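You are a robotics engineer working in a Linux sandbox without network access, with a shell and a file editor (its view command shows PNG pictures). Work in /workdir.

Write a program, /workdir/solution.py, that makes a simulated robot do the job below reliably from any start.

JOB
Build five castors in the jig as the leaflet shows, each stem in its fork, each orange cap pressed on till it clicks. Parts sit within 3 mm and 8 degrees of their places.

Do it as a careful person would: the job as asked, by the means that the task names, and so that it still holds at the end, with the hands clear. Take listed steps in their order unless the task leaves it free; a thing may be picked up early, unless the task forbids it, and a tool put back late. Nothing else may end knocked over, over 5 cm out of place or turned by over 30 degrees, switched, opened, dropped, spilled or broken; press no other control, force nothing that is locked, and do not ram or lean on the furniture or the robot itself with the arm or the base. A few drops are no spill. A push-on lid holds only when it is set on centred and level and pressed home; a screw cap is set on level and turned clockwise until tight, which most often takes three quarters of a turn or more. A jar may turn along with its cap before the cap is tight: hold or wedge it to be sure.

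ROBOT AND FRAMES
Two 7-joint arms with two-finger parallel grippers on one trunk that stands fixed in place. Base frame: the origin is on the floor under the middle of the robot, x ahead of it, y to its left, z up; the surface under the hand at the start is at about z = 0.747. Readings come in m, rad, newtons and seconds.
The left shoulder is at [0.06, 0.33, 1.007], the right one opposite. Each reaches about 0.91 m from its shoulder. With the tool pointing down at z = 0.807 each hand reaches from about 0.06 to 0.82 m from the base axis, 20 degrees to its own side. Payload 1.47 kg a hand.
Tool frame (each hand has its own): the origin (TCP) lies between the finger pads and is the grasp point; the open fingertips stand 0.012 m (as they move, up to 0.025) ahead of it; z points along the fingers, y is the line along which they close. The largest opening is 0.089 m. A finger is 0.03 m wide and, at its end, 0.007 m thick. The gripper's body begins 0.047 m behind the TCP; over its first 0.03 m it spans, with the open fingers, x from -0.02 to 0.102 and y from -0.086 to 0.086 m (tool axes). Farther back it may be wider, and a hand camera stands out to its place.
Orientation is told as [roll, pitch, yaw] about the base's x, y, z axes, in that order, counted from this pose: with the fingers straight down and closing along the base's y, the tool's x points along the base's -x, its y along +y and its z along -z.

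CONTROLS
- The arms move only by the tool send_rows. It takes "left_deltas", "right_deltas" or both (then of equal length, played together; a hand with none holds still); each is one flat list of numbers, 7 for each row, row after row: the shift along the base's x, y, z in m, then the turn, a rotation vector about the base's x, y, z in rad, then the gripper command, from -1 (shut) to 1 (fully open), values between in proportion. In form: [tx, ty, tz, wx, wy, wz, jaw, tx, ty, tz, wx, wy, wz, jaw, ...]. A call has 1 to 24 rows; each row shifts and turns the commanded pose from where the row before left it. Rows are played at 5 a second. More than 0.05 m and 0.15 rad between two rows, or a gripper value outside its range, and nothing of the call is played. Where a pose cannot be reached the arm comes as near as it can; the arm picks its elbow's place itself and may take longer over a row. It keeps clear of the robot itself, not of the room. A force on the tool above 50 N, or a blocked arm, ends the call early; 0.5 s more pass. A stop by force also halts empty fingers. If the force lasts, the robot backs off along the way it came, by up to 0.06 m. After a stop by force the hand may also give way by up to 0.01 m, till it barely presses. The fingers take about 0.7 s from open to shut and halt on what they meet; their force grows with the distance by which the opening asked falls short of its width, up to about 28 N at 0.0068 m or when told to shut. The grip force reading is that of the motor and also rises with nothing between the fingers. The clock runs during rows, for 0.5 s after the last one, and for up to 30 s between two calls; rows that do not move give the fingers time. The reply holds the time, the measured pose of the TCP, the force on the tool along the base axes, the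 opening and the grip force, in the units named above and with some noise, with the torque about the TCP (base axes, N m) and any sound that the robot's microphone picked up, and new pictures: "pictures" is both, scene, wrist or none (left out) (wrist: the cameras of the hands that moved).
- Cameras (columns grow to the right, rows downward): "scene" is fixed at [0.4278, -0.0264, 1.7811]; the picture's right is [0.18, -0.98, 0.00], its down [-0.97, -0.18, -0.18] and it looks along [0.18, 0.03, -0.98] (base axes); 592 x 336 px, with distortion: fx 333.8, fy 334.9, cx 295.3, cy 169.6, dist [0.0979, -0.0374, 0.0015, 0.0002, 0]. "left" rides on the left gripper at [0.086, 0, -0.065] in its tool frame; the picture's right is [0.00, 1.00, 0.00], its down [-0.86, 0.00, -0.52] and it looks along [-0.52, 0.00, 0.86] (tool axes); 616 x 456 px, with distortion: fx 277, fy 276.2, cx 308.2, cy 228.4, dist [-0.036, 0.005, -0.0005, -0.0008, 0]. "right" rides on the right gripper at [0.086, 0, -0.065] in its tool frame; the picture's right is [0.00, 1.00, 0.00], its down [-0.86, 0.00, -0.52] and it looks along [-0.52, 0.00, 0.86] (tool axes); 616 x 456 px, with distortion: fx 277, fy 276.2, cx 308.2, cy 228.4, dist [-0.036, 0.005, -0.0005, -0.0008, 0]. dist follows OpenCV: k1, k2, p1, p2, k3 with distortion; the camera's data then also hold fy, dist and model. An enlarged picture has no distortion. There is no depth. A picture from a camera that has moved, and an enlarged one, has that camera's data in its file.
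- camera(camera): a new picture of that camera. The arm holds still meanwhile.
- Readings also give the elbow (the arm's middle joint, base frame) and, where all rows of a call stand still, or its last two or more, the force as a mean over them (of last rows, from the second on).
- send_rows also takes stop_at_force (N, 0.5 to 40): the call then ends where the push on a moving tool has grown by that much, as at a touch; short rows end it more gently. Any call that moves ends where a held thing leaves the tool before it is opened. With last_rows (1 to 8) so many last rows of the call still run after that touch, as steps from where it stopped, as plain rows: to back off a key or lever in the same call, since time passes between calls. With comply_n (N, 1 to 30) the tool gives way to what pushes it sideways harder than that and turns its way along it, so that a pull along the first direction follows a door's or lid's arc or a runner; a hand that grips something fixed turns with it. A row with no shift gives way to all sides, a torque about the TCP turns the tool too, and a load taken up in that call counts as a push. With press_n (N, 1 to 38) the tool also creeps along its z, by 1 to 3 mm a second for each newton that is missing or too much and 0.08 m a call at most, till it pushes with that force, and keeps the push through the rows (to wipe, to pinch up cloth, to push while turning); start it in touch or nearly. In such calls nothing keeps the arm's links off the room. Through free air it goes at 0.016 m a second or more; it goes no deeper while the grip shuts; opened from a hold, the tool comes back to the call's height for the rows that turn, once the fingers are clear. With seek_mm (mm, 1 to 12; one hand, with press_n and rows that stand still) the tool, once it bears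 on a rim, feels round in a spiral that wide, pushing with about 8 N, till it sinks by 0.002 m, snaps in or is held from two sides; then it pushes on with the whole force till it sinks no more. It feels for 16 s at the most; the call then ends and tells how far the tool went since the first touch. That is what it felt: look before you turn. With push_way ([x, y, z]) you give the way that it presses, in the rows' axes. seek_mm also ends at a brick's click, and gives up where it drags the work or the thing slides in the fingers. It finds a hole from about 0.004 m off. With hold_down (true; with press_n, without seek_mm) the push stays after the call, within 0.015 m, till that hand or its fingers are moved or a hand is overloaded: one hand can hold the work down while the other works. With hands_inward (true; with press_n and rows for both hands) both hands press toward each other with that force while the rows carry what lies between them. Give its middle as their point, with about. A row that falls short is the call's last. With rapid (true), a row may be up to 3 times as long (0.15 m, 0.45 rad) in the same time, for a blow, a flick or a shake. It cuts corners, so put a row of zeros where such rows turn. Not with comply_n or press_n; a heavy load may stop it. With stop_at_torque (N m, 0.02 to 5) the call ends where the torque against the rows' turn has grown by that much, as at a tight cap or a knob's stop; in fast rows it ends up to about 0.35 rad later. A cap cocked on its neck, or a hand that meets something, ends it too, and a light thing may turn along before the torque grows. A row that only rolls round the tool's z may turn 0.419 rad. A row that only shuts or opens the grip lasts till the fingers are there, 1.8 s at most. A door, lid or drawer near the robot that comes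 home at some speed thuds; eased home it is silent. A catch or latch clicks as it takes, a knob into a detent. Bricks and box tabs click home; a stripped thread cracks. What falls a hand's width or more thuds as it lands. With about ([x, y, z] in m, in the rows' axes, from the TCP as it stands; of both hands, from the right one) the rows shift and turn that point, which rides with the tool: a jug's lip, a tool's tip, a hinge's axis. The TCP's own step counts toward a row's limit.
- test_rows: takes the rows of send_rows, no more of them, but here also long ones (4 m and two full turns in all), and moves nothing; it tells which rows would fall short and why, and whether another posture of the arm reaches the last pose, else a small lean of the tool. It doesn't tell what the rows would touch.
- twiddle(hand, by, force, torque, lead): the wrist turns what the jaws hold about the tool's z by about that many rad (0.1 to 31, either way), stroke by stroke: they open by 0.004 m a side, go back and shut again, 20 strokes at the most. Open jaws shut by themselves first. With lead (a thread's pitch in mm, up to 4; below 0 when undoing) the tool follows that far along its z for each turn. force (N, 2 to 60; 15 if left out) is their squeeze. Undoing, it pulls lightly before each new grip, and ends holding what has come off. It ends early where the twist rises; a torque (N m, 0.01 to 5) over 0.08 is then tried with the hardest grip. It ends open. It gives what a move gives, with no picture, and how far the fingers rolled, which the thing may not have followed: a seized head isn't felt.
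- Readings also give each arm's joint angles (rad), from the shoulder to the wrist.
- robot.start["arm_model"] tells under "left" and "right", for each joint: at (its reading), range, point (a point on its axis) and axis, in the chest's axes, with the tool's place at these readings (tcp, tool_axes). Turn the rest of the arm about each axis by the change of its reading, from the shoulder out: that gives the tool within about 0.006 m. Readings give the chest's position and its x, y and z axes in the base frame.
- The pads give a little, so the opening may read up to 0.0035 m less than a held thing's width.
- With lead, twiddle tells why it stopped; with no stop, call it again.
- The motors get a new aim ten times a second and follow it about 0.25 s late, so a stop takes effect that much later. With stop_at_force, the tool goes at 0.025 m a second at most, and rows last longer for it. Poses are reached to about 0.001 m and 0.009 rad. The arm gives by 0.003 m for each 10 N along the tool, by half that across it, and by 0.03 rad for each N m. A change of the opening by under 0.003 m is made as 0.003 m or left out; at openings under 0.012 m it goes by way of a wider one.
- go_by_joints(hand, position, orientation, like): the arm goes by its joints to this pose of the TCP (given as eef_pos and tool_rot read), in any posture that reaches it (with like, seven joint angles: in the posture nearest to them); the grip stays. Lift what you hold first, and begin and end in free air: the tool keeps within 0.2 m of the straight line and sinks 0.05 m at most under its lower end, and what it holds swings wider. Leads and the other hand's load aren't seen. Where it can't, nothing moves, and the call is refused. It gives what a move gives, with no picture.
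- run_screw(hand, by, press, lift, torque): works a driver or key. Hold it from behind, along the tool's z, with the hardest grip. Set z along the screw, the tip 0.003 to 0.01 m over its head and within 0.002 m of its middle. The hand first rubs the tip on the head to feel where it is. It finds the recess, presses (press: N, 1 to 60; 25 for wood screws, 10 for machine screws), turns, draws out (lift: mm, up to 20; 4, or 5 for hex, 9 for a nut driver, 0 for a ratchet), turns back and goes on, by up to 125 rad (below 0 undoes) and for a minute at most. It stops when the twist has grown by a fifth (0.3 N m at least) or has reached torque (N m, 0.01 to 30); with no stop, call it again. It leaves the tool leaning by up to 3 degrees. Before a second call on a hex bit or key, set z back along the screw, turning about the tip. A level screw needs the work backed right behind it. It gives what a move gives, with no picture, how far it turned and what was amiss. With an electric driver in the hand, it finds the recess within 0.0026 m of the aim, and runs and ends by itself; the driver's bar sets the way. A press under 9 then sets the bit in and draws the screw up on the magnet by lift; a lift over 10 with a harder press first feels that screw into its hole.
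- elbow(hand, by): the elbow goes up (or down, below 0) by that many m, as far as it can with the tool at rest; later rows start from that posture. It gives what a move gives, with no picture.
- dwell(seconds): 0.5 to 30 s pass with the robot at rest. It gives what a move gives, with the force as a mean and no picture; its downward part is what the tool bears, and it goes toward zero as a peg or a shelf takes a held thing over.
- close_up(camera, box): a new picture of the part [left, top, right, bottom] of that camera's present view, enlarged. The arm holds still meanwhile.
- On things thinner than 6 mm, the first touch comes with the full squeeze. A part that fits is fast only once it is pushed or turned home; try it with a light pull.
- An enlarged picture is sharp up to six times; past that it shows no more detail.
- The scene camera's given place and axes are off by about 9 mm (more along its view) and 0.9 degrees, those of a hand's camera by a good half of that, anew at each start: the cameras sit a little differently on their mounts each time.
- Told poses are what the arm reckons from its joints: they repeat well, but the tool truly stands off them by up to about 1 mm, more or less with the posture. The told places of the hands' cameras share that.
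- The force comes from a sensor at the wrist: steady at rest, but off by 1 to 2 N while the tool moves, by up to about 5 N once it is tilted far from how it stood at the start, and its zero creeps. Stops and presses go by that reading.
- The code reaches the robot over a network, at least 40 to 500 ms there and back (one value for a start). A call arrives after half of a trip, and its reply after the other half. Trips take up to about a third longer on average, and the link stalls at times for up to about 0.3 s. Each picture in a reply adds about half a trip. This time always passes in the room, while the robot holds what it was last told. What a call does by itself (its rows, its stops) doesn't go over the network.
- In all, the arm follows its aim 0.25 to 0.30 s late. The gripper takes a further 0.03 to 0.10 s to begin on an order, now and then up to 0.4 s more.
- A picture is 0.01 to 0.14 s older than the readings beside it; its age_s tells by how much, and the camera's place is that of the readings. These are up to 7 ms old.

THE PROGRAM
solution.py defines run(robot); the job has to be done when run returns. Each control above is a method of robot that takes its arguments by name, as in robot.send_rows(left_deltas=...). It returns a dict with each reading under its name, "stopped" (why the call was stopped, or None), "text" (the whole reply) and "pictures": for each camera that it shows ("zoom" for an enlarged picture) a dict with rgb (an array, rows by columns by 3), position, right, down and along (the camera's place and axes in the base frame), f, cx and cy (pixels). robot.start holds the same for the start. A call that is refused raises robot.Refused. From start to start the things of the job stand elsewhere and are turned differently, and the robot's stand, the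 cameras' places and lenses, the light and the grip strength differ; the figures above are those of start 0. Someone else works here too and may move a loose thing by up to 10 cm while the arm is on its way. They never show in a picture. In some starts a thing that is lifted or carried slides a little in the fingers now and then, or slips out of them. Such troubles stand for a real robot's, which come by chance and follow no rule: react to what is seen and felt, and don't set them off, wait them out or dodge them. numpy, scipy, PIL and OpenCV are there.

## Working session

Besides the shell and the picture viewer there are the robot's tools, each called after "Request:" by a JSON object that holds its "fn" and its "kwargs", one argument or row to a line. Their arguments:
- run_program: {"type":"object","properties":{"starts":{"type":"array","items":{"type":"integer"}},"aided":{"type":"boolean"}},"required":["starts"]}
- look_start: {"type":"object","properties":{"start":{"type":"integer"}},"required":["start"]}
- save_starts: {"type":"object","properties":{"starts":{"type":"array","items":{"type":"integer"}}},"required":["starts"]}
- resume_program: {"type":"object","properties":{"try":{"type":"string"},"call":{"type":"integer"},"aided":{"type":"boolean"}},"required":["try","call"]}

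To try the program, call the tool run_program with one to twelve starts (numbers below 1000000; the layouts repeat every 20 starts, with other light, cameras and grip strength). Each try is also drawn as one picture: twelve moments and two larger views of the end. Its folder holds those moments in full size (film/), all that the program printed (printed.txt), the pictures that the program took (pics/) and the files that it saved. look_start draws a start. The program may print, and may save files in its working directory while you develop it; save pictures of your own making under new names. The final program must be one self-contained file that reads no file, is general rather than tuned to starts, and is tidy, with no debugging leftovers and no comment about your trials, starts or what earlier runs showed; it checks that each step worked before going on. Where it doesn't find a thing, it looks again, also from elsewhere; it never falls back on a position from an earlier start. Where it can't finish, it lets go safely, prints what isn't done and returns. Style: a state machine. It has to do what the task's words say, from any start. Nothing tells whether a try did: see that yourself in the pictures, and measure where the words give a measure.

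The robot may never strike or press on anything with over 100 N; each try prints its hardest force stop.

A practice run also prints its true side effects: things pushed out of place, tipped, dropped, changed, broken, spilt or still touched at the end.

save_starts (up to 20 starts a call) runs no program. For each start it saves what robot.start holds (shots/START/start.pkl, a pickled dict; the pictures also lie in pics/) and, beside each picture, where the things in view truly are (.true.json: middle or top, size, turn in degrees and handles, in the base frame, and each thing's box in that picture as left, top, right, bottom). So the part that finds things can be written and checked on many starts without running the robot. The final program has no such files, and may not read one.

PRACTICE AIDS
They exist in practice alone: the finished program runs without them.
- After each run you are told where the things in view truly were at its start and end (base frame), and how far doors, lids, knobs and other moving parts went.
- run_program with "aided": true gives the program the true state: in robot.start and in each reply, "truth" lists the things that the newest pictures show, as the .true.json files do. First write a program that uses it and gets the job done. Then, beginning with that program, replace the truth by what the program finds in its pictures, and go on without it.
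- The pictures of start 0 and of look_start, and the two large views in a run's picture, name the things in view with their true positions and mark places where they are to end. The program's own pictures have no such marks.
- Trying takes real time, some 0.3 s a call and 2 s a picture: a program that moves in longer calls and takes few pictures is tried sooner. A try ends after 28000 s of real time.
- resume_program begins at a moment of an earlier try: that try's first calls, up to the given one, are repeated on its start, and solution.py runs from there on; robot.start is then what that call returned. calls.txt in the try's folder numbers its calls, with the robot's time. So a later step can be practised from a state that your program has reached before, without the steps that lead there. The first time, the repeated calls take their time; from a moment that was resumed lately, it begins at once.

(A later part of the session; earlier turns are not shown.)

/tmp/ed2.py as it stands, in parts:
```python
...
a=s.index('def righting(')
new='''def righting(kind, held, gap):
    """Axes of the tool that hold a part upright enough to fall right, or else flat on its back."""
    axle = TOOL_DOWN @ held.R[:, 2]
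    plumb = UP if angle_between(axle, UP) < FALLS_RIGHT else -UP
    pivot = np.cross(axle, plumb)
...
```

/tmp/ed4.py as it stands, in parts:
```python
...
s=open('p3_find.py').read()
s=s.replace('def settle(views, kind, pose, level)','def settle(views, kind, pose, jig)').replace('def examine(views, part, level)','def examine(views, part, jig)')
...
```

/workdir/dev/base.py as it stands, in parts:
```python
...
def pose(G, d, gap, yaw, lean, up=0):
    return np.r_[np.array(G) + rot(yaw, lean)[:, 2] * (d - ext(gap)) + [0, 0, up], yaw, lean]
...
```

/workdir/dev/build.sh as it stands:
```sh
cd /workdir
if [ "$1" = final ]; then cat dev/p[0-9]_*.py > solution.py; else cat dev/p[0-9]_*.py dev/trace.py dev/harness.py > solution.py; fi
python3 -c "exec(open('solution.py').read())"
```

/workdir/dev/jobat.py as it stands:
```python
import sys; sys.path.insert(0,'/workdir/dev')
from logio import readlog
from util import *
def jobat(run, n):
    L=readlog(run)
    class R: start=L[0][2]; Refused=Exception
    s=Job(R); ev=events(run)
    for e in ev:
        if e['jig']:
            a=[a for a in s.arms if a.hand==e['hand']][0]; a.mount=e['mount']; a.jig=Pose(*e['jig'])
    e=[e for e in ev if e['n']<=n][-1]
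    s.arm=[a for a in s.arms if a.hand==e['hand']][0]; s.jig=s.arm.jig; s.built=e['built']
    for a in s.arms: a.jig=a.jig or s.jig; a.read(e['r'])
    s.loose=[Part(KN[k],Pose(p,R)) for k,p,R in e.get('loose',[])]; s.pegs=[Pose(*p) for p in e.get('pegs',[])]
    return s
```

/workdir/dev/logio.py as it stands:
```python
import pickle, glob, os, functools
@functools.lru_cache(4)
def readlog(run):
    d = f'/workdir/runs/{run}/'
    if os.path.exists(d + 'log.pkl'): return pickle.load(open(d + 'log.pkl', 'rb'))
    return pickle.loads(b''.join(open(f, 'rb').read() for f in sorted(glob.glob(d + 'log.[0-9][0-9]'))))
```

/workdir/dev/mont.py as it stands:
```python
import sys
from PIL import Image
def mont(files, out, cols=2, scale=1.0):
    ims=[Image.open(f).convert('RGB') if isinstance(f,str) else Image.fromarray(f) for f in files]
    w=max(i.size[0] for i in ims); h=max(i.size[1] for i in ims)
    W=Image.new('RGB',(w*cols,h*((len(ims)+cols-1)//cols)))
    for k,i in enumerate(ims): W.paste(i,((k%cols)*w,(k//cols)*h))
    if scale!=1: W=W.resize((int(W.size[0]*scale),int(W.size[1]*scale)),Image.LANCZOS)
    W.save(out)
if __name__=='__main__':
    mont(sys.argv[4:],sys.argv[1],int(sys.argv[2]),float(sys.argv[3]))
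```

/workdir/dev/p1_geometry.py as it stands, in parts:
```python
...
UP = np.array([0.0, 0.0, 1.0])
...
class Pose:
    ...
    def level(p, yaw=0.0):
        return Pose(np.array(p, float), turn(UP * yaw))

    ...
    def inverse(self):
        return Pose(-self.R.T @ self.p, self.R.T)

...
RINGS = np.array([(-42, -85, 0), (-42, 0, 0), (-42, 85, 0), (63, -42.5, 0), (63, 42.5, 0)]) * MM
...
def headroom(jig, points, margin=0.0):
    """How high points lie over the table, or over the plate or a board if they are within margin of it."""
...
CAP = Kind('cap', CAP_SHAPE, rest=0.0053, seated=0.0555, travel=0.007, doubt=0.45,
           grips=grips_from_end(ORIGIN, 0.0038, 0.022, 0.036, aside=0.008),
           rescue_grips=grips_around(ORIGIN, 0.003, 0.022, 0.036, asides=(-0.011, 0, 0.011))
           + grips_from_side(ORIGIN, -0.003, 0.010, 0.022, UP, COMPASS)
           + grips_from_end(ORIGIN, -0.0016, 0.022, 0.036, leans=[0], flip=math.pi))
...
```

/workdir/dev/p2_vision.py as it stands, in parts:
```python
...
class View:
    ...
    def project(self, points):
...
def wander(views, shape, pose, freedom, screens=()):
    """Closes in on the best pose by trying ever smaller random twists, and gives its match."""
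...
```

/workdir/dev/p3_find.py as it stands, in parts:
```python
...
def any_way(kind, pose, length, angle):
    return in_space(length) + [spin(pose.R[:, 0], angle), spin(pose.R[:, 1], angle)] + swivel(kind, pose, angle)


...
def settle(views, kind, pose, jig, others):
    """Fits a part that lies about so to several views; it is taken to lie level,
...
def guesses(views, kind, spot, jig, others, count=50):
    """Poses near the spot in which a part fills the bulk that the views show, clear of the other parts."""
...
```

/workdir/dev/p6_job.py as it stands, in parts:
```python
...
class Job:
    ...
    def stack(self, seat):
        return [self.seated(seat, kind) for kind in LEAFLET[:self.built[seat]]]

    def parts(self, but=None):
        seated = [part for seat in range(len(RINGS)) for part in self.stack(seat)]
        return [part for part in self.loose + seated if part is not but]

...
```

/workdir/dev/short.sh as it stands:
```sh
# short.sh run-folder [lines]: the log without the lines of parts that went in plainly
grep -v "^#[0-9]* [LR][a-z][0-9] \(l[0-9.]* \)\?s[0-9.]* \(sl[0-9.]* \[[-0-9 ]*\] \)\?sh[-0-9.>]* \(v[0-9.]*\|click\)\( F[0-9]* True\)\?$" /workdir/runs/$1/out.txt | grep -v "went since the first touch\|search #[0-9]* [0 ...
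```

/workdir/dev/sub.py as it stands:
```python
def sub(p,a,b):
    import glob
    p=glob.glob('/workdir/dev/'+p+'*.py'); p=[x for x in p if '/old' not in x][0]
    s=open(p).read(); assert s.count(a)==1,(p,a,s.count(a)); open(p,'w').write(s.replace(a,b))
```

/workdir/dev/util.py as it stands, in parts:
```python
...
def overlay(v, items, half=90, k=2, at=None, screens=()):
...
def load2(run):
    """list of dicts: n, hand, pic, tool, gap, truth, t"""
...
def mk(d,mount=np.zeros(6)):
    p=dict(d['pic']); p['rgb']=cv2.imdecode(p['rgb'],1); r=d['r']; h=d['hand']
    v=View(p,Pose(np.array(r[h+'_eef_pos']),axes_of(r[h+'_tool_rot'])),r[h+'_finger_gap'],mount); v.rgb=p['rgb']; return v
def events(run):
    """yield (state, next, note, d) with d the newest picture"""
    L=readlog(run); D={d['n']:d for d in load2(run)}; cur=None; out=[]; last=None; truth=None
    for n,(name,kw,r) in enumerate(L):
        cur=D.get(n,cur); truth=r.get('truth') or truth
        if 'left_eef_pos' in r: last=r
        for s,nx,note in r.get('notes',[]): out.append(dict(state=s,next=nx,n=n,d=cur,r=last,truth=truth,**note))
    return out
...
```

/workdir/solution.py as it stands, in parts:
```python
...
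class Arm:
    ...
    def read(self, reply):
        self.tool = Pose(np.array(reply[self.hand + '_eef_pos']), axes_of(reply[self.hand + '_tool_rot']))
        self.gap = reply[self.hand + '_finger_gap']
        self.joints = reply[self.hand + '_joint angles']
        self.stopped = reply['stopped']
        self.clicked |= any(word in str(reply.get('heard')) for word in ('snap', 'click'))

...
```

Request:
{"fn": "resume_program", "kwargs": {
  "try": "020_start46",
  "call": 276,
  "aided": true
}}

```text
start 46: the program ran to its end; ended at 556 s after 28 calls; force stops 0; side effects: none; picture: runs/022_start46/film.png
truly, at the start (base frame, m): axle wheel middle [0.503, 0.153, 0.777], turned -91.0 degrees; castor body middle [0.496, -0.218, 0.767], turned -180.0 degrees; plain wheel middle [0.5, 0.239, 0.756], turned -92.0 degrees; axle wheel middle [0.573, 0.153, 0.777], turned -89.0 degrees; castor body middle [0.576, -0.218, 0.767], turned -180.0 degrees; plain wheel middle [0.57, 0.242, 0.756], turned -99.0 degrees; axle wheel middle [0.67, 0.162, 0.777], turned -90.0 degrees; castor body middle [0.656, -0.218, 0.767], turned -180.0 degrees; plain wheel middle [0.66, 0.238, 0.756], turned -94.0 degrees; axle wheel middle [0.747, 0.16, 0.777], turned -85.0 degrees; castor body middle [0.736, -0.218, 0.767], turned -180.0 degrees; plain wheel middle [0.734, 0.24, 0.756], turned -72.0 degrees; axle wheel middle [0.815, 0.163, 0.777], turned -90.0 degrees; castor body middle [0.816, -0.218, 0.767], turned -180.0 degrees; plain wheel middle [0.816, 0.252, 0.756], turned -84.0 degrees; axle cap middle [0.543, -0.291, 0.753], turned -102.0 degrees
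truly, at the end (base frame, m): axle wheel middle [0.505, -0.105, 0.781], turned -115.0 degrees; castor body middle [0.526, 0.067, 0.777], turned -90.0 degrees; plain wheel middle [0.5, 0.239, 0.756], turned -92.0 degrees; axle wheel middle [0.61, -0.062, 0.781], turned -105.0 degrees; castor body middle [0.631, 0.024, 0.777], turned -90.0 degrees; plain wheel middle [0.57, 0.242, 0.756], turned -99.0 degrees; axle wheel middle [0.505, -0.019, 0.781], turned -114.0 degrees; castor body middle [0.526, -0.018, 0.777], turned -90.0 degrees; plain wheel middle [0.66, 0.238, 0.756], turned -94.0 degrees; axle wheel middle [0.611, 0.023, 0.781], turned -100.0 degrees; castor body middle [0.63, -0.061, 0.777], turned -90.0 degrees; plain wheel middle [0.734, 0.24, 0.756], turned -72.0 degrees; axle wheel middle [0.505, 0.065, 0.781], turned -99.0 degrees; castor body middle [0.816, -0.218, 0.767], turned -180.0 degrees; plain wheel middle [0.816, 0.252, 0.756], turned -84.0 degrees; axle cap middle [0.543, -0.291, 0.753], turned -102.0 degrees
```

```bash
cd /workdir/dev && cut -c1-170 ../runs/022_start46/out.txt | head -4; OMP_NUM_THREADS=1 python3 - <<'EOF'
from util import *
for n,(name,kw,r) in enumerate(readlog('022_start46')):
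    if name=='go_by_joints': print(n,kw['hand'],np.round(kw['like'],1),r.get('refused') or np.round(r[kw['hand']+'_joint angles'],1))
EOF
cd /workdir; sh dev/build.sh final; awk 'length>120{print FILENAME":"FNR": "length}' dev/p?_*.py; python3 -m pyflakes solution.py 2>&1 | head; python3 - <<'EOF'
import ast,re,collections
src=open('/workdir/solution.py').read(); t=ast.parse(src)
words=collections.Counter(re.findall(r'\w+',src))
for n in ast.walk(t):
    if isinstance(n,(ast.FunctionDef,ast.ClassDef)) and words[n.name]<2: print('unused def',n.name)
    if isinstance(n,ast.Name) and isinstance(n.ctx,ast.Store) and words[n.id]<2: print('unused',n.id,n.lineno)
    if isinstance(n,ast.Attribute) and isinstance(n.ctx,ast.Store) and words[n.attr]<2: print('unused attr',n.attr)
EOF
wc solution.py
```

```text
   hand over #19 CARRY
sh-0.7 v0.74
Not done: castor 1 lacks its body, plain wheel, cap
Not done: castor 2 lacks its plain wheel, cap
3 right [ 0.2  0.1  0.   2.5  1.6  1.3 -0.1] [ 0.2 -0.1  0.1  2.7  1.8  1.3 -0.3]
4 left [0.2 0.1 0.  2.5 1.6 1.3 2.4] [ 0.1  0.2 -0.   2.4  1.6  1.4  2.2]
17 right [-0.4  0.2  0.   1.9  0.   1.2  2.5] [-0.1  0.  -0.2  2.   0.   1.1  2.5]
19 left [-0.4  0.2  0.   1.9  0.   1.2 -2.5] [-0.3  0.  -0.1  2.   0.   1.1 -2.5]
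dev/p6_job.py:297: 122
dev/p6_job.py:463: 121
python3.13: No module named pyflakes
unused def __call__
unused def __matmul__
unused def __post_init__
unused def prepare
unused def choose
unused def inspect
unused def approach
unused def hand_over
unused def put_down
unused def carry
unused def release
unused def press
unused def finish
 1653  9068 77506 solution.py
```

```bash
cd /workdir/dev && cat > /tmp/ed.py <<'EOF'
from sub import sub
sub('p6_', '''        known += [self.jig(ring) for seat, ring in enumerate(RINGS) if self.wanted is CAP and seat not in self.open_seats]
''', '''        known += [part.pose.p for part in self.parts() if part.kind is self.wanted is CAP]
''')
sub('p6_', '''        self.place = Pose.level(ring.p + UP * kind.seated, carried.yaw if kind.round else ring.yaw) @ self.held.inverse()
''', '''        yaw = carried.yaw if kind.round else ring.yaw
        self.place = Pose.level(ring.p + UP * kind.seated, yaw) @ self.held.inverse()
''')
EOF
PYTHONPATH=. python3 /tmp/ed.py; sh build.sh
```

```text
(no output)
```

Request:
{"fn": "run_program", "kwargs": {
  "starts": [52,53,54,55,56,57,58,59]
}}

```text
start 52: the program ran to its end; ended at 1021 s after 484 calls; force stops 0; side effects: none; picture: runs/023_start52/film.png
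truly, at the start (base frame, m): axle wheel middle [0.495, 0.163, 0.777], turned -90.0 degrees; castor body middle [0.496, -0.218, 0.767], turned 180.0 degrees; plain wheel middle [0.493, 0.241, 0.756], turned -86.0 degrees; axle wheel middle [0.567, 0.171, 0.777], turned -96.0 degrees; castor body middle [0.576, -0.218, 0.767], turned 180.0 degrees; plain wheel middle [0.563, 0.245, 0.756], turned -97.0 degrees; axle wheel middle [0.656, 0.159, 0.777], turned -100.0 degrees; castor body middle [0.656, -0.218, 0.767], turned 180.0 degrees; plain wheel middle [0.645, 0.25, 0.756], turned -96.0 degrees; axle wheel middle [0.742, 0.154, 0.777], turned -87.0 degrees; castor body middle [0.736, -0.218, 0.767], turned 180.0 degrees; plain wheel middle [0.734, 0.223, 0.756], turned -89.0 degrees; axle wheel middle [0.81, 0.174, 0.777], turned -94.0 degrees; castor body middle [0.816, -0.218, 0.767], turned 180.0 degrees; plain wheel middle [0.807, 0.248, 0.756], turned -76.0 degrees; axle cap middle [0.544, -0.29, 0.753], turned -105.0 degrees
truly, at the end (base frame, m): axle wheel middle [0.505, -0.105, 0.781], turned -113.0 degrees; castor body middle [0.526, 0.067, 0.777], turned -91.0 degrees; plain wheel middle [0.505, -0.105, 0.794], turned -79.0 degrees; axle wheel middle [0.611, -0.062, 0.781], turned -106.0 degrees; castor body middle [0.631, 0.024, 0.777], turned -90.0 degrees; plain wheel middle [0.611, -0.062, 0.794], turned -98.0 degrees; axle wheel middle [0.505, -0.02, 0.781], turned -123.0 degrees; castor body middle [0.525, -0.018, 0.777], turned -90.0 degrees; plain wheel middle [0.505, -0.019, 0.794], turned -97.0 degrees; axle wheel middle [0.611, 0.023, 0.781], turned -102.0 degrees; castor body middle [0.631, -0.061, 0.777], turned -90.0 degrees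; plain wheel middle [0.611, 0.023, 0.794], turned -90.0 degrees; axle wheel middle [0.505, 0.066, 0.781], turned -109.0 degrees; castor body middle [0.525, -0.103, 0.777], turned -90.0 degrees; plain wheel middle [0.505, 0.066, 0.794], turned -70.0 degrees; axle cap middle [0.505, 0.066, 0.808], turned -68.0 degrees

start 53: the program ran to its end; ended at 919 s after 478 calls; force stops 0; side effects: none; picture: runs/023_start53/film.png
truly, at the start (base frame, m): axle wheel middle [0.498, 0.164, 0.777], turned -88.0 degrees; castor body middle [0.496, -0.218, 0.767], turned -180.0 degrees; plain wheel middle [0.489, 0.249, 0.756], turned -86.0 degrees; axle wheel middle [0.586, 0.176, 0.777], turned -84.0 degrees; castor body middle [0.576, -0.218, 0.767], turned -180.0 degrees; plain wheel middle [0.573, 0.251, 0.756], turned -85.0 degrees; axle wheel middle [0.667, 0.177, 0.777], turned -91.0 degrees; castor body middle [0.656, -0.218, 0.767], turned -180.0 degrees; plain wheel middle [0.659, 0.248, 0.756], turned -93.0 degrees; axle wheel middle [0.745, 0.152, 0.777], turned -89.0 degrees; castor body middle [0.736, -0.218, 0.767], turned -180.0 degrees; plain wheel middle [0.735, 0.238, 0.756], turned -91.0 degrees; axle wheel middle [0.815, 0.163, 0.777], turned -90.0 degrees; castor body middle [0.816, -0.218, 0.767], turned -180.0 degrees; plain wheel middle [0.818, 0.245, 0.756], turned -91.0 degrees; axle cap middle [0.522, -0.293, 0.753], turned -107.0 degrees
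truly, at the end (base frame, m): axle wheel middle [0.506, -0.105, 0.781], turned -111.0 degrees; castor body middle [0.526, 0.067, 0.777], turned -90.0 degrees; plain wheel middle [0.506, -0.105, 0.794], turned -79.0 degrees; axle wheel middle [0.611, -0.062, 0.781], turned -106.0 degrees; castor body middle [0.631, 0.024, 0.777], turned -90.0 degrees; plain wheel middle [0.611, -0.062, 0.794], turned -78.0 degrees; axle wheel middle [0.505, -0.019, 0.781], turned -112.0 degrees; castor body middle [0.526, -0.018, 0.777], turned -91.0 degrees; plain wheel middle [0.505, -0.019, 0.794], turned -92.0 degrees; axle wheel middle [0.61, 0.023, 0.781], turned -102.0 degrees; castor body middle [0.631, -0.061, 0.777], turned -90.0 degrees; plain wheel middle [0.61, 0.023, 0.794], turned -91.0 degrees; axle wheel middle [0.505, 0.066, 0.781], turned -98.0 degrees; castor body middle [0.526, -0.103, 0.777], turned -90.0 degrees; plain wheel middle [0.505, 0.066, 0.794], turned -76.0 degrees; axle cap middle [0.505, 0.066, 0.808], turned -70.0 degrees

start 54: the program ran to its end; ended at 946 s after 492 calls; force stops 0; side effects: none; picture: runs/023_start54/film.png
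truly, at the start (base frame, m): axle wheel middle [0.501, 0.169, 0.777], turned -84.0 degrees; castor body middle [0.496, -0.218, 0.767], turned -180.0 degrees; plain wheel middle [0.497, 0.24, 0.756], turned -93.0 degrees; axle wheel middle [0.585, 0.153, 0.777], turned -92.0 degrees; castor body middle [0.576, -0.218, 0.767], turned -180.0 degrees; plain wheel middle [0.576, 0.221, 0.756], turned -93.0 degrees; axle wheel middle [0.663, 0.166, 0.777], turned -100.0 degrees; castor body middle [0.656, -0.218, 0.767], turned -180.0 degrees; plain wheel middle [0.661, 0.244, 0.756], turned -90.0 degrees; axle wheel middle [0.743, 0.159, 0.777], turned -93.0 degrees; castor body middle [0.736, -0.218, 0.767], turned -180.0 degrees; plain wheel middle [0.737, 0.229, 0.756], turned -89.0 degrees; axle wheel middle [0.815, 0.163, 0.777], turned -90.0 degrees; castor body middle [0.816, -0.218, 0.767], turned -180.0 degrees; plain wheel middle [0.809, 0.239, 0.756], turned -100.0 degrees; axle cap middle [0.495, -0.29, 0.753], turned -76.0 degrees
truly, at the end (base frame, m): axle wheel middle [0.506, -0.105, 0.781], turned -106.0 degrees; castor body middle [0.525, 0.067, 0.777], turned -90.0 degrees; plain wheel middle [0.506, -0.105, 0.794], turned -85.0 degrees; axle wheel middle [0.611, -0.062, 0.781], turned -106.0 degrees; castor body middle [0.631, 0.025, 0.777], turned -90.0 degrees; plain wheel middle [0.611, -0.062, 0.794], turned -85.0 degrees; axle wheel middle [0.506, -0.02, 0.781], turned -123.0 degrees; castor body middle [0.526, -0.018, 0.777], turned -90.0 degrees; plain wheel middle [0.506, -0.02, 0.794], turned -90.0 degrees; axle wheel middle [0.61, 0.023, 0.781], turned -108.0 degrees; castor body middle [0.631, -0.061, 0.777], turned -91.0 degrees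; plain wheel middle [0.61, 0.023, 0.794], turned -89.0 degrees; axle wheel middle [0.505, 0.066, 0.781], turned -91.0 degrees; castor body middle [0.526, -0.103, 0.777], turned -90.0 degrees; plain wheel middle [0.505, 0.066, 0.794], turned -94.0 degrees; axle cap middle [0.505, 0.066, 0.808], turned -69.0 degrees

start 55: the program ran to its end; ended at 871 s after 470 calls; force stops 0; side effects: none; picture: runs/023_start55/film.png
truly, at the start (base frame, m): axle wheel middle [0.499, 0.166, 0.777], turned -94.0 degrees; castor body middle [0.496, -0.218, 0.767], turned -180.0 degrees; plain wheel middle [0.499, 0.242, 0.756], turned -91.0 degrees; axle wheel middle [0.573, 0.159, 0.777], turned -85.0 degrees; castor body middle [0.576, -0.218, 0.767], turned -180.0 degrees; plain wheel middle [0.586, 0.239, 0.756], turned -100.0 degrees; axle wheel middle [0.663, 0.152, 0.777], turned -89.0 degrees; castor body middle [0.656, -0.218, 0.767], turned -180.0 degrees; plain wheel middle [0.664, 0.241, 0.756], turned -92.0 degrees; axle wheel middle [0.739, 0.167, 0.777], turned -85.0 degrees; castor body middle [0.736, -0.218, 0.767], turned -180.0 degrees; plain wheel middle [0.747, 0.243, 0.756], turned -89.0 degrees; axle wheel middle [0.815, 0.163, 0.777], turned -90.0 degrees; castor body middle [0.816, -0.218, 0.767], turned -180.0 degrees; plain wheel middle [0.815, 0.243, 0.756], turned -90.0 degrees; axle cap middle [0.504, -0.305, 0.753], turned -98.0 degrees
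truly, at the end (base frame, m): axle wheel middle [0.505, -0.104, 0.781], turned -116.0 degrees; castor body middle [0.526, 0.067, 0.777], turned -91.0 degrees; plain wheel middle [0.506, -0.105, 0.794], turned -84.0 degrees; axle wheel middle [0.61, -0.062, 0.781], turned -100.0 degrees; castor body middle [0.631, 0.024, 0.777], turned -91.0 degrees; plain wheel middle [0.61, -0.062, 0.794], turned -107.0 degrees; axle wheel middle [0.505, -0.019, 0.781], turned -112.0 degrees; castor body middle [0.526, -0.018, 0.777], turned -91.0 degrees; plain wheel middle [0.505, -0.019, 0.794], turned -92.0 degrees; axle wheel middle [0.61, 0.023, 0.781], turned -101.0 degrees; castor body middle [0.631, -0.061, 0.777], turned -90.0 degrees; plain wheel middle [0.61, 0.023, 0.794], turned -81.0 degrees; axle wheel middle [0.505, 0.066, 0.781], turned -97.0 degrees; castor body middle [0.526, -0.103, 0.777], turned -90.0 degrees; plain wheel middle [0.506, 0.066, 0.794], turned -83.0 degrees; axle cap middle [0.505, 0.066, 0.808], turned -60.0 degrees

start 56: the program ran to its end; ended at 906 s after 473 calls; force stops 0; side effects: none; picture: runs/023_start56/film.png
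truly, at the start (base frame, m): axle wheel middle [0.505, 0.163, 0.777], turned -96.0 degrees; castor body middle [0.496, -0.218, 0.767], turned -180.0 degrees; plain wheel middle [0.508, 0.237, 0.756], turned -88.0 degrees; axle wheel middle [0.577, 0.171, 0.777], turned -89.0 degrees; castor body middle [0.576, -0.218, 0.767], turned -180.0 degrees; plain wheel middle [0.575, 0.243, 0.756], turned -90.0 degrees; axle wheel middle [0.652, 0.176, 0.777], turned -93.0 degrees; castor body middle [0.656, -0.218, 0.767], turned -180.0 degrees; plain wheel middle [0.65, 0.247, 0.756], turned -91.0 degrees; axle wheel middle [0.733, 0.17, 0.777], turned -94.0 degrees; castor body middle [0.736, -0.218, 0.767], turned -180.0 degrees; plain wheel middle [0.723, 0.25, 0.756], turned -92.0 degrees; axle wheel middle [0.803, 0.176, 0.777], turned -88.0 degrees; castor body middle [0.816, -0.218, 0.767], turned -180.0 degrees; plain wheel middle [0.799, 0.245, 0.756], turned -96.0 degrees; axle cap middle [0.536, -0.288, 0.753], turned -85.0 degrees
truly, at the end (base frame, m): axle wheel middle [0.505, -0.105, 0.781], turned -117.0 degrees; castor body middle [0.526, 0.067, 0.777], turned -90.0 degrees; plain wheel middle [0.505, -0.105, 0.794], turned -80.0 degrees; axle wheel middle [0.61, -0.062, 0.781], turned -111.0 degrees; castor body middle [0.63, 0.024, 0.777], turned -91.0 degrees; plain wheel middle [0.61, -0.062, 0.794], turned -91.0 degrees; axle wheel middle [0.505, -0.019, 0.781], turned -116.0 degrees; castor body middle [0.526, -0.018, 0.777], turned -90.0 degrees; plain wheel middle [0.506, -0.019, 0.794], turned -91.0 degrees; axle wheel middle [0.61, 0.023, 0.781], turned -110.0 degrees; castor body middle [0.63, -0.06, 0.777], turned -90.0 degrees;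 plain wheel middle [0.61, 0.023, 0.794], turned -94.0 degrees; axle wheel middle [0.505, 0.066, 0.781], turned -97.0 degrees; castor body middle [0.525, -0.103, 0.777], turned -90.0 degrees; plain wheel middle [0.505, 0.066, 0.794], turned -89.0 degrees; axle cap middle [0.505, 0.066, 0.808], turned -56.0 degrees

start 57: the program ran to its end; ended at 997 s after 497 calls; force stops 0; side effects: none; picture: runs/023_start57/film.png
truly, at the start (base frame, m): axle wheel middle [0.486, 0.16, 0.777], turned -91.0 degrees; castor body middle [0.496, -0.218, 0.767], turned -180.0 degrees; plain wheel middle [0.5, 0.249, 0.756], turned -83.0 degrees; axle wheel middle [0.585, 0.167, 0.777], turned -93.0 degrees; castor body middle [0.576, -0.218, 0.767], turned -180.0 degrees; plain wheel middle [0.572, 0.248, 0.756], turned -87.0 degrees; axle wheel middle [0.663, 0.165, 0.777], turned -89.0 degrees; castor body middle [0.656, -0.218, 0.767], turned -180.0 degrees; plain wheel middle [0.656, 0.237, 0.756], turned -85.0 degrees; axle wheel middle [0.74, 0.166, 0.777], turned -85.0 degrees; castor body middle [0.736, -0.218, 0.767], turned -180.0 degrees; plain wheel middle [0.733, 0.246, 0.756], turned -85.0 degrees; axle wheel middle [0.81, 0.159, 0.777], turned -88.0 degrees; castor body middle [0.816, -0.218, 0.767], turned -180.0 degrees; plain wheel middle [0.806, 0.241, 0.756], turned -87.0 degrees; axle cap middle [0.528, -0.301, 0.753], turned -98.0 degrees
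truly, at the end (base frame, m): axle wheel middle [0.505, -0.104, 0.781], turned -114.0 degrees; castor body middle [0.526, 0.067, 0.777], turned -91.0 degrees; plain wheel middle [0.505, -0.105, 0.794], turned -76.0 degrees; axle wheel middle [0.61, -0.062, 0.781], turned -107.0 degrees; castor body middle [0.631, 0.024, 0.777], turned -91.0 degrees; plain wheel middle [0.611, -0.062, 0.794], turned -88.0 degrees; axle wheel middle [0.505, -0.019, 0.781], turned -111.0 degrees; castor body middle [0.526, -0.018, 0.777], turned -90.0 degrees; plain wheel middle [0.505, -0.019, 0.794], turned -85.0 degrees; axle wheel middle [0.61, 0.023, 0.781], turned -97.0 degrees; castor body middle [0.631, -0.061, 0.777], turned -90.0 degrees; plain wheel middle [0.61, 0.023, 0.794], turned -84.0 degrees; axle wheel middle [0.505, 0.066, 0.781], turned -101.0 degrees; castor body middle [0.526, -0.103, 0.777], turned -90.0 degrees; plain wheel middle [0.505, 0.065, 0.794], turned -63.0 degrees; axle cap middle [0.505, 0.066, 0.808], turned -61.0 degrees

start 58: the program ran to its end; ended at 1480 s after 646 calls; force stops 0; side effects: none; picture: runs/023_start58/film.png
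truly, at the start (base frame, m): axle wheel middle [0.503, 0.164, 0.777], turned -86.0 degrees; castor body middle [0.496, -0.218, 0.767], turned -180.0 degrees; plain wheel middle [0.484, 0.243, 0.756], turned -89.0 degrees; axle wheel middle [0.586, 0.165, 0.777], turned -89.0 degrees; castor body middle [0.576, -0.218, 0.767], turned -180.0 degrees; plain wheel middle [0.577, 0.249, 0.756], turned -86.0 degrees; axle wheel middle [0.656, 0.161, 0.777], turned -85.0 degrees; castor body middle [0.656, -0.218, 0.767], turned -180.0 degrees; plain wheel middle [0.65, 0.245, 0.756], turned -89.0 degrees; axle wheel middle [0.727, 0.167, 0.777], turned -85.0 degrees; castor body middle [0.736, -0.218, 0.767], turned -180.0 degrees; plain wheel middle [0.728, 0.25, 0.756], turned -90.0 degrees; axle wheel middle [0.808, 0.178, 0.777], turned -91.0 degrees; castor body middle [0.816, -0.218, 0.767], turned -180.0 degrees; plain wheel middle [0.806, 0.25, 0.756], turned -86.0 degrees; axle cap middle [0.499, -0.295, 0.753], turned -76.0 degrees
truly, at the end (base frame, m): axle wheel middle [0.505, -0.105, 0.781], turned -129.0 degrees; castor body middle [0.526, 0.067, 0.777], turned -90.0 degrees; plain wheel middle [0.505, -0.105, 0.794], turned -80.0 degrees; axle wheel middle [0.611, -0.062, 0.781], turned -91.0 degrees; castor body middle [0.631, 0.024, 0.777], turned -90.0 degrees; plain wheel middle [0.611, -0.062, 0.794], turned -86.0 degrees; castor body middle [0.525, -0.019, 0.777], turned -90.0 degrees; plain wheel middle [0.505, -0.02, 0.794], turned -89.0 degrees; axle wheel middle [0.61, 0.023, 0.781], turned -101.0 degrees; castor body middle [0.631, -0.061, 0.777], turned -90.0 degrees; plain wheel middle [0.61, 0.023, 0.794], turned -82.0 degrees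; axle wheel middle [0.505, 0.066, 0.781], turned -101.0 degrees; castor body middle [0.526, -0.103, 0.777], turned -89.0 degrees; plain wheel middle [0.505, 0.066, 0.794], turned -70.0 degrees; axle cap middle [0.505, 0.066, 0.808], turned -38.0 degrees; axle cap middle [0.61, 0.023, 0.808], turned -43.0 degrees

start 59: the program ran to its end; ended at 1501 s after 690 calls; force stops 0; side effects: none; picture: runs/023_start59/film.png
truly, at the start (base frame, m): axle wheel middle [0.5, 0.162, 0.777], turned -103.0 degrees; castor body middle [0.496, -0.218, 0.767], turned -180.0 degrees; plain wheel middle [0.483, 0.233, 0.756], turned -89.0 degrees; axle wheel middle [0.575, 0.163, 0.777], turned -90.0 degrees; castor body middle [0.576, -0.218, 0.767], turned -180.0 degrees; plain wheel middle [0.586, 0.238, 0.756], turned -97.0 degrees; axle wheel middle [0.651, 0.157, 0.777], turned -95.0 degrees; castor body middle [0.656, -0.218, 0.767], turned -180.0 degrees; plain wheel middle [0.656, 0.245, 0.756], turned -94.0 degrees; axle wheel middle [0.72, 0.164, 0.777], turned -91.0 degrees; castor body middle [0.736, -0.218, 0.767], turned -180.0 degrees; plain wheel middle [0.739, 0.248, 0.756], turned -91.0 degrees; axle wheel middle [0.804, 0.155, 0.777], turned -89.0 degrees; castor body middle [0.816, -0.218, 0.767], turned -180.0 degrees; plain wheel middle [0.82, 0.239, 0.756], turned -94.0 degrees; axle cap middle [0.54, -0.292, 0.753], turned -96.0 degrees
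truly, at the end (base frame, m): axle wheel middle [0.505, -0.105, 0.781], turned -121.0 degrees; castor body middle [0.525, 0.067, 0.777], turned -90.0 degrees; plain wheel middle [0.505, -0.105, 0.794], turned -84.0 degrees; axle wheel middle [0.611, -0.062, 0.781], turned -104.0 degrees; castor body middle [0.631, 0.024, 0.777], turned -90.0 degrees; plain wheel middle [0.61, -0.062, 0.794], turned -83.0 degrees; axle wheel middle [0.505, -0.019, 0.781], turned -116.0 degrees; castor body middle [0.526, -0.018, 0.777], turned -90.0 degrees; plain wheel middle [0.506, -0.019, 0.794], turned -96.0 degrees; axle wheel middle [0.61, 0.023, 0.781], turned -105.0 degrees; castor body middle [0.631, -0.061, 0.777], turned -90.0 degrees; plain wheel middle [0.61, 0.023, 0.794], turned -107.0 degrees; axle wheel middle [0.505, 0.066, 0.781], turned -101.0 degrees; castor body middle [0.525, -0.103, 0.777], turned -89.0 degrees; plain wheel middle [0.505, 0.066, 0.794], turned -73.0 degrees; axle cap middle [0.505, 0.066, 0.808], turned -58.0 degrees
```

```bash
cd /workdir; for k in 52 53 54 55 56 57 58 59; do echo "== $k clicks $(grep -c 'click$\| True$' runs/023_start$k/out.txt)"; sh dev/short.sh 023_start$k 26 | tail -n +2; done
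```

```text
== 52 clicks 5
axle wheel: it is not where it was
   #129 La2 l0.28 s0.38 CHOOSE
  search #131 1555 [754 193]
== 53 clicks 5
  search #149 0555 [ 491 -230] [ 569 -230] [ 649 -230] [537 -42] [ 539 -116]
== 54 clicks 5
== 55 clicks 5
== 56 clicks 5
== 57 clicks 5
   #341 t607.4 left hand out of reach, row 8 (row 8: the arm is stretched; short by 0.009 m and 0.0 rad)
   #342 t609.0 left hand out of reach, row 1 (row 1: the arm is stretched; short by 0.012 m and 0.0 rad)
   #344 t615.2 left hand out of reach, row 13 (row 13: the arm is stretched; short by 0.01 m and 0.017 rad)
== 58 clicks 4
   #51 t105.0 stopped in row 6 (left hand): the held thing left the tool
axle wheel: it slipped out of the fingers
  search #54 5555 [524 114] [505 -20] [505  65]
#58 La0 s0.92 t5 z1.0 sh-1.3 v0.90
   #199 t335.9 stopped in row 12 (right hand): the held thing left the tool
body: it slipped out of the fingers
  search #202 0355 [537  41] [ 601 -111] [610 -62]
  inspect #211 [537  41] b[513  60 771] t30 s0.14 | None 
  inspect #221 [ 601 -111] b[ 594 -108  765] t20 s0.82 | None 
#226 Rb4 l0.16 r0.8 s0.83 t18 z-2.9 sh-0.8 v0.80
   #502 t1075.6 stopped in row 8 (right hand): the held thing left the tool
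cap: it slipped out of the fingers
  search #505 0001 [ 667 -159]
  inspect #514 [ 667 -159] - | None 
  search #517 0001 [621  42] [493  90]
  inspect #526 [621  42] c[611  22 809] t0 s0.77 | None 
  inspect #537 [493  90] c[505  66 808] t0 s0.78 | None 
  search #547 0001 [529 -14] [529  94]
  inspect #556 [529 -14] c[505 -20 809] t0 s0.86 | None 
  inspect #567 [529  94] c[505  66 808] t0 s0.77 | None 
  search #578 0001 [536  40]
  inspect #587 [536  40] c[505  66 808] t0 s0.91 | None 
  search #592 0001 [487 110]
  inspect #601 [487 110] c[505  66 808] t0 s0.76 | None 
Not done: castor 1 lacks its cap
== 59 clicks 5
   #180 t308.8 stopped in row 8 (right hand): the held thing left the tool
body: it slipped out of the fingers
  search #183 0355 [ 623 -163] [537  37]
  inspect #192 [ 623 -163] b[ 627 -160  762] t157 s0.78 | None 
   #197 Rb4 l2.86 w51 s0.75 t157 z-6.9 hand over #205 PUT_DOWN
body: laid down, to be taken anew
  inspect #219 [377  20] b[380  18 751] t164 s0.87 | None 
   REFUSED go_by_joints it found no way there; nothing moved
   #252 t492.2 right hand out of reach, row 17 (row 17: joint 5, 7 at its end (1 is at the shoulder); short by 0.006 m and 0.035 rad)
   #253 t493.1 right hand out of reach, row 1 (row 1: joint 5, 7 at its end (1 is at the shoulder); short by 0.015 m and 0.105 rad)
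   #225 Lb0 l2.86 w11 s0.85 t165 z-16.3 hand over #253 CARRY
   #254 t495.5 right hand out of reach, row 8 (row 8: the arm would meet the robot's body; short by 0.004 m and 0.122 rad)
   #255 t496.4 right hand out of reach, row 1 (row 1: the arm would meet the robot's body; short by 0.01 m and 0.122 rad)
   #256 t497.3 right hand out of reach, row 1 (row 1: the arm would meet the robot's body; short by 0.031 m and 0.0 rad)
   REFUSED go_by_joints it found no way there; nothing moved
   #258 t498.6 right hand out of reach, row 2 (row 2: the arm would meet the robot's body; short by 0.005 m and 0.122 rad)
   #259 t499.5 right hand out of reach, row 1 (row 1: the arm would meet the robot's body; short by 0.012 m and 0.122 rad)
   #260 t500.4 right hand out of reach, row 1 (row 1: the arm would meet the robot's body; short by 0.005 m and 0.122 rad)
   #261 t501.6 right hand out of reach, row 2 (row 2: the arm would meet the robot's body; short by 0.004 m and 0.122 rad)
   #262 t502.5 right hand out of reach, row 1 (row 1: the arm would meet the robot's body; short by 0.014 m and 0.122 rad)
   #263 t503.7 right hand out of reach, row 2 (row 2: the arm would meet the robot's body; short by 0.005 m and 0.105 rad)
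   #264 t504.6 right hand out of reach, row 1 (row 1: the arm would meet the robot's body; short by 0.009 m and 0.105 rad)
   #265 t505.5 right hand out of reach, row 1 (row 1: the arm would meet the robot's body; short by 0.005 m and 0.105 rad)
   #266 t506.4 right hand out of reach, row 1 (row 1: the arm would meet the robot's body; short by 0.035 m and 0.0 rad)
   REFUSED go_by_joints it found no way there; nothing moved
```

View /workdir/runs/023_start58/film.png

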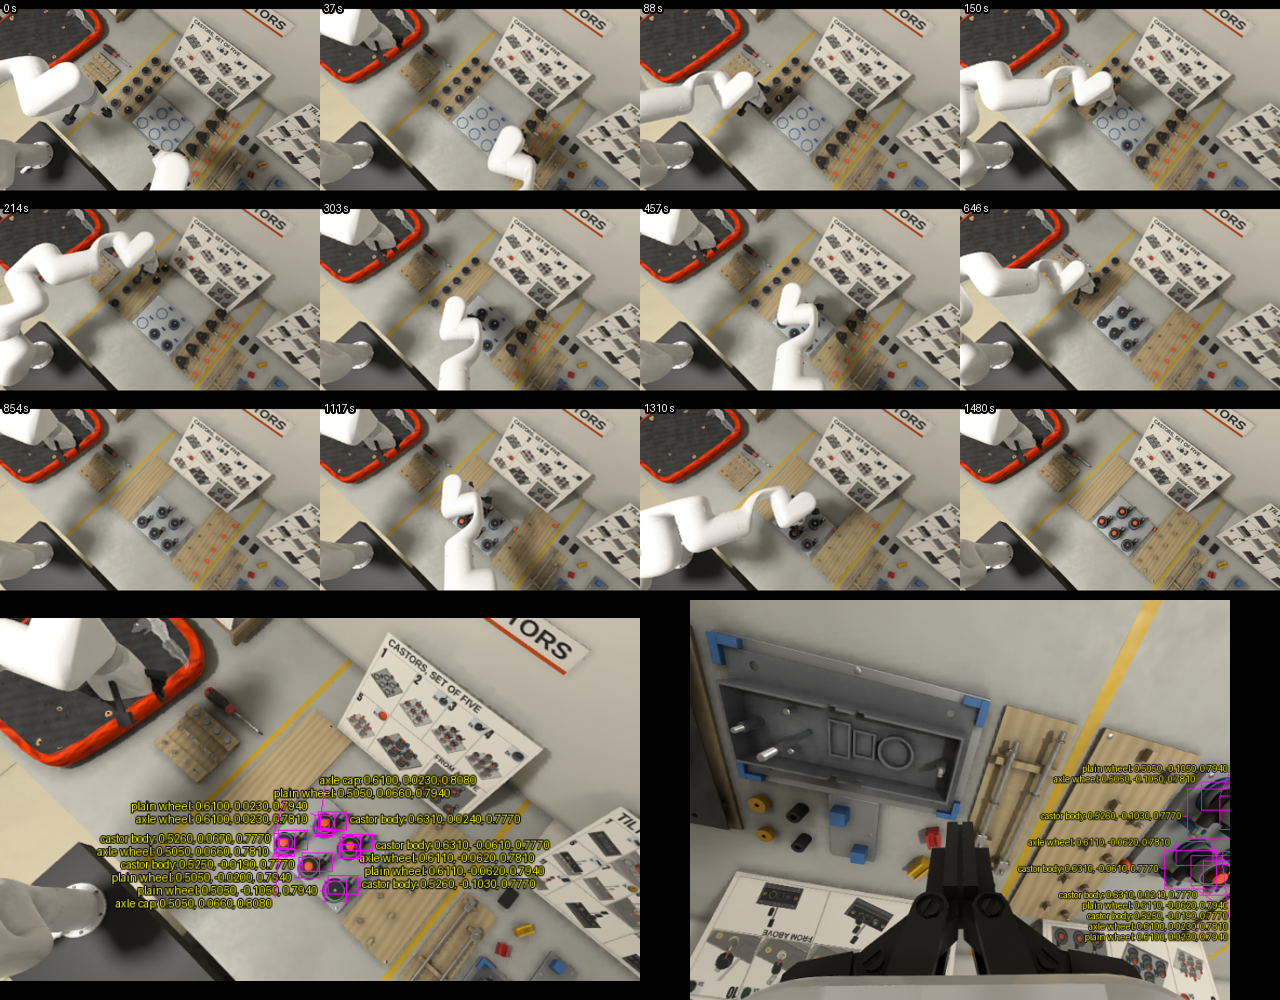

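```bash
cd /workdir/dev; cat > t52.py <<'EOF'
"""t52.py run n: redo the inspection that ended at call n"""
from jobat import *
from PIL import Image
run,n=sys.argv[1],int(sys.argv[2]); E=events(run); e=[e for e in E if e['n']==n and e['state']=='inspect'][0]
n0=max(x['n'] for x in E if x['n']<n); s=jobat(run,n0); s.arm=[a for a in s.arms if a.hand==e['hand']][0]
V=[mk(d,e['mount']) for d in load2(run) if n0<d['n']<=n]; spot=e['cleared'][-1]; kind=s.wanted; others=s.parts(); jig=s.arm.jig
G=guesses(V,kind,spot,jig,others)
trials=sorted([wander(V,kind.shape,p,any_way(kind,p,0.003,0.15)) for p in G],key=lambda t:-t[1])
P=[settle(V,kind,p,jig,others) for p,_ in trials[:10]]
for p in P[:6]: print((p.pose.p*1e3).round(1),(jig.inverse()(p.pose.p)*1e3).round(1),'t%d s%.2f'%(np.degrees(p.pose.tilt),p.support),'head %.1f'%(1e3*headroom(jig,p.points,-0.002).min()))
b=max(P,key=lambda p:p.support)
Image.fromarray(np.hstack([overlay(v,[b.figure],half=60,k=2.5,at=spot) for v in V])).save('/tmp/a.png')
EOF
OMP_NUM_THREADS=1 python3 t52.py 023_start58 514;  OMP_NUM_THREADS=1 python3 - <<'EOF'
from util import *
L=readlog('023_start59')
for n,(name,kw,r) in enumerate(L):
    if name=='go_by_joints' and 225<n<330 or n in (250,252,253,254,257,266,270): print(n,name[:5],kw.get('hand'),np.round(kw.get('position',0),2),np.round(kw.get('like',0),1),r.get('refused','')[:20] or (np.round(r[kw.get('hand','right')+'_joint angles'],1),np.round(r[kw.get('hand','right')+'_eef_pos'],2)))
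EOF
sh short.sh 023_start59 200 | grep -v "out of reach" | tail -n +12
```

```text
[ 666.7 -159.4  751.7] [ 118.3 -139.8   -1.5] t79 s0.96 head -5.3
[ 666.7 -159.4  751.6] [ 118.3 -139.8   -1.5] t79 s0.97 head -5.3
[ 666.7 -159.4  751.7] [ 118.3 -139.8   -1.5] t79 s0.96 head -5.3
[ 666.7 -159.4  751.7] [ 118.3 -139.8   -1.5] t79 s0.96 head -5.3
[ 666.7 -159.4  751.6] [ 118.4 -139.8   -1.5] t79 s0.96 head -5.3
[ 666.7 -159.4  751.7] [ 118.3 -139.8   -1.5] t79 s0.96 head -5.3
235 go_by left [0.46 0.02 0.97] [ 0.2  0.1  0.   2.5  1.6  1.3 -2. ] (array([ 0.2,  0.1,  0. ,  2.4,  1.6,  1.3, -2. ]), array([0.46, 0.03, 0.97]))
236 go_by right [ 0.37 -0.08  0.91] [ 0.2  0.1  0.   2.5  1.6  1.3 -1.4] (array([ 0. ,  0.1,  0. ,  2.7,  1.6,  1.4, -1.6]), array([ 0.37, -0.08,  0.91]))
249 go_by left [0.51 0.49 0.98] [-0.4  0.2  0.   1.9  0.   1.2 -2.5] (array([-0.3,  0. , -0.1,  2. ,  0. ,  1.1, -2.5]), array([0.51, 0.49, 0.98]))
   REFUSED go_by_joints it found no way there; nothing moved
   REFUSED go_by_joints it found no way there; nothing moved
   REFUSED go_by_joints it found no way there; nothing moved
   REFUSED go_by_joints it found no way there; nothing moved
body: laid down, to be taken anew
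  inspect #323 [ 485 -255] b[ 504 -287  759] t15 s0.81 | None 
#327 Rb4 r0.8 s0.71 t14 z-8.4 sh0.1 v0.64
   #377 t710.9 stopped in row 5 (right hand): the held thing left the tool
body: it slipped out of the fingers
  search #380 0155 [ 702 -228] [ 846 -196] [ 808 -232]
  inspect #389 [ 702 -228] b[ 697 -223  760] t15 s0.87 | None 
#393 Rb3 r0.8 s0.62 t18 z-5.2 sh32.3>30.7>28.9>2.7 v0.71
   #510 t1031.7 heard: thud | stopped in row 6 (left hand): the held thing left the tool
plain wheel: it slipped out of the fingers
  search #513 0025 [538  56] [642  18]Traceback (most recent call last):
  File "<stdin>", line 4, in <module>
KeyError: 'right_joint angles'
```

View /tmp/a.png

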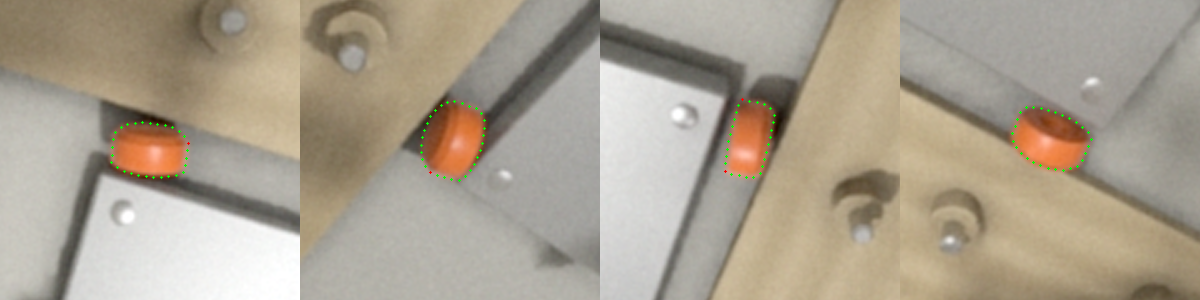

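```bash
cd /workdir/dev; cat > t53.py <<'EOF'
from jobat import *
from PIL import Image
rows=[]
for run in sys.argv[1:]:
    E=[e for e in events(run) if e['state']=='calibrate']; D=load2(run); row=[]
    for e,side in zip(E,(-1,1)):
        jig=Pose(*e['jig']); ds=[d for d in D if d['n']<=e['n'] and d['hand']==e['hand']][-2:]
        for d,x0 in zip(ds,(-0.1,0.1)):
            v=mk(d,e['mount']); k=0.00065
            X,Y=np.meshgrid(np.arange(x0,x0+0.2,k),side*np.arange(0.11,0.17,k))
            px=v.project(jig(np.stack([X,Y,np.full_like(X,-0.004)],-1))).astype(np.float32)
            im=cv2.remap(v.rgb,px[...,0],px[...,1],cv2.INTER_CUBIC)
            for y in (0.127,0.143 if side<0 else 0.147): im[int((y-0.11)/k),::8]=(255,0,0)
            row.append(im)
    rows.append(np.hstack(row))
Image.fromarray(np.vstack(rows)).save('/tmp/a.png')
EOF
OMP_NUM_THREADS=1 python3 t53.py 023_start58 023_start52 023_start53 023_start54;  OMP_NUM_THREADS=1 python3 - <<'EOF'
from util import *
L=readlog('023_start59')
for n,(name,kw,r) in enumerate(L):
    if n in (234,236,246,251,252,253,254,257,266,270,280,290,300,305,310) or (name=='go_by_joints' and 249<n<330): print(n,name[:5],kw.get('hand'),np.round(kw.get('position',0),2),np.round(kw.get('like',0),1),r.get('refused','')[:20] or (np.round(r.get('right_joint angles',0),1),np.round(r.get('right_eef_pos',0),2),np.round(r.get('right_tool_rot',0),1)))
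EOF
sh short.sh 023_start59 200 | grep -v "out of reach" | tail -n 6
```

```text
234 send_ None 0 0 (array([-0.1,  0. , -0.2,  2. ,  0. ,  1.1,  2.5]), array([ 0.51, -0.5 ,  0.98]), array([0. , 0. , 0.2]))
236 go_by right [ 0.37 -0.08  0.91] [ 0.2  0.1  0.   2.5  1.6  1.3 -1.4] (array([ 0. ,  0.1,  0. ,  2.7,  1.6,  1.4, -1.6]), array([ 0.37, -0.08,  0.91]), array([-1.4,  0.5, -3.1]))
246 send_ None 0 0 (array([ 0.1,  0.1,  0.1,  2.5,  1.7,  1.3, -1.5]), array([ 0.42, -0.02,  0.93]), array([-1.4,  0.5, -3.1]))
251 go_by right [ 0.51 -0.49  0.98] [-0.4  0.2  0.   1.9  0.   1.2  2.5] it found no way ther
252 send_ None 0 0 (array([ 1.2, -1.7, -1.8,  3.1,  3.1,  1.2, -3.1]), array([ 0.47, -0.27,  0.95]), array([-1.4, -0.3,  1.5]))
253 send_ None 0 0 (array([ 1.2, -1.7, -1.8,  3.1,  3.1,  1.3, -3.1]), array([ 0.47, -0.27,  0.95]), array([-1.4, -0.3,  1.5]))
254 send_ None 0 0 (array([ 2.4, -1.8, -1.7,  2.7,  2.9,  2.7, -3.1]), array([ 0.47, -0.24,  0.94]), array([-1.5, -0.1,  0.8]))
257 go_by right [ 0.51 -0.49  0.98] [-0.4  0.2  0.   1.9  0.   1.2  2.5] it found no way ther
266 send_ None 0 0 (array([ 2.4, -1.8, -1.7,  2.7,  2.9,  2.7, -3.1]), array([ 0.47, -0.25,  0.94]), array([-1.5, -0.1,  0.8]))
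267 go_by right [ 0.51 -0.49  0.98] [-0.4  0.2  0.   1.9  0.   1.2  2.5] it found no way ther
270 send_ None 0 0 (array([ 2.4, -1.8, -1.7,  2.7,  2.9,  2.7, -3.1]), array([ 0.47, -0.25,  0.94]), array([-1.5, -0.1,  0.8]))
278 go_by right [ 0.51 -0.49  0.98] [-0.4  0.2  0.   1.9  0.   1.2  2.5] it found no way ther
280 send_ None 0 0 (array([ 2.4, -1.8, -1.7,  2.7,  2.9,  2.7, -3.1]), array([ 0.47, -0.25,  0.94]), array([-1.5, -0.1,  0.8]))
289 go_by right [ 0.51 -0.49  0.98] [-0.4  0.2  0.   1.9  0.   1.2  2.5] it found no way ther
290 send_ None 0 0 (array([ 2.4, -1.8, -1.7,  2.7,  2.9,  2.7, -3.1]), array([ 0.47, -0.25,  0.94]), array([-1.5, -0.1,  0.8]))
299 go_by right [ 0.51 -0.49  0.98] [-0.4  0.2  0.   1.9  0.   1.2  2.5] it found no way ther
300 send_ None 0 0 (array([ 2.4, -1.8, -1.7,  2.7,  2.9,  2.7, -3.1]), array([ 0.47, -0.25,  0.94]), array([-1.5, -0.1,  0.8]))
305 send_ None 0 0 (array([ 2.4, -1.8, -2.1,  2.6,  2.8,  2.7, -2.8]), array([ 0.47, -0.25,  0.83]), array([-1.5, -0.1,  0.8]))
310 send_ None 0 0 (array([ 2.6, -1.8, -2. ,  2.6,  2.9,  2.8, -2.7]), array([ 0.44, -0.22,  0.82]), array([-1.5, -0.1,  0.8]))
314 go_by right [ 0.51 -0.49  0.98] [-0.4  0.2  0.   1.9  0.   1.2  2.5] (array([ 0. ,  0. , -0.4,  2. ,  0. ,  1.1,  2.5]), array([ 0.51, -0.49,  0.98]), array([ 0. , -0. ,  0.2]))
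  search #380 0155 [ 702 -228] [ 846 -196] [ 808 -232]
  inspect #389 [ 702 -228] b[ 697 -223  760] t15 s0.87 | None 
#393 Rb3 r0.8 s0.62 t18 z-5.2 sh32.3>30.7>28.9>2.7 v0.71
   #510 t1031.7 heard: thud | stopped in row 6 (left hand): the held thing left the tool
plain wheel: it slipped out of the fingers
  search #513 0025 [538  56] [642  18]
```

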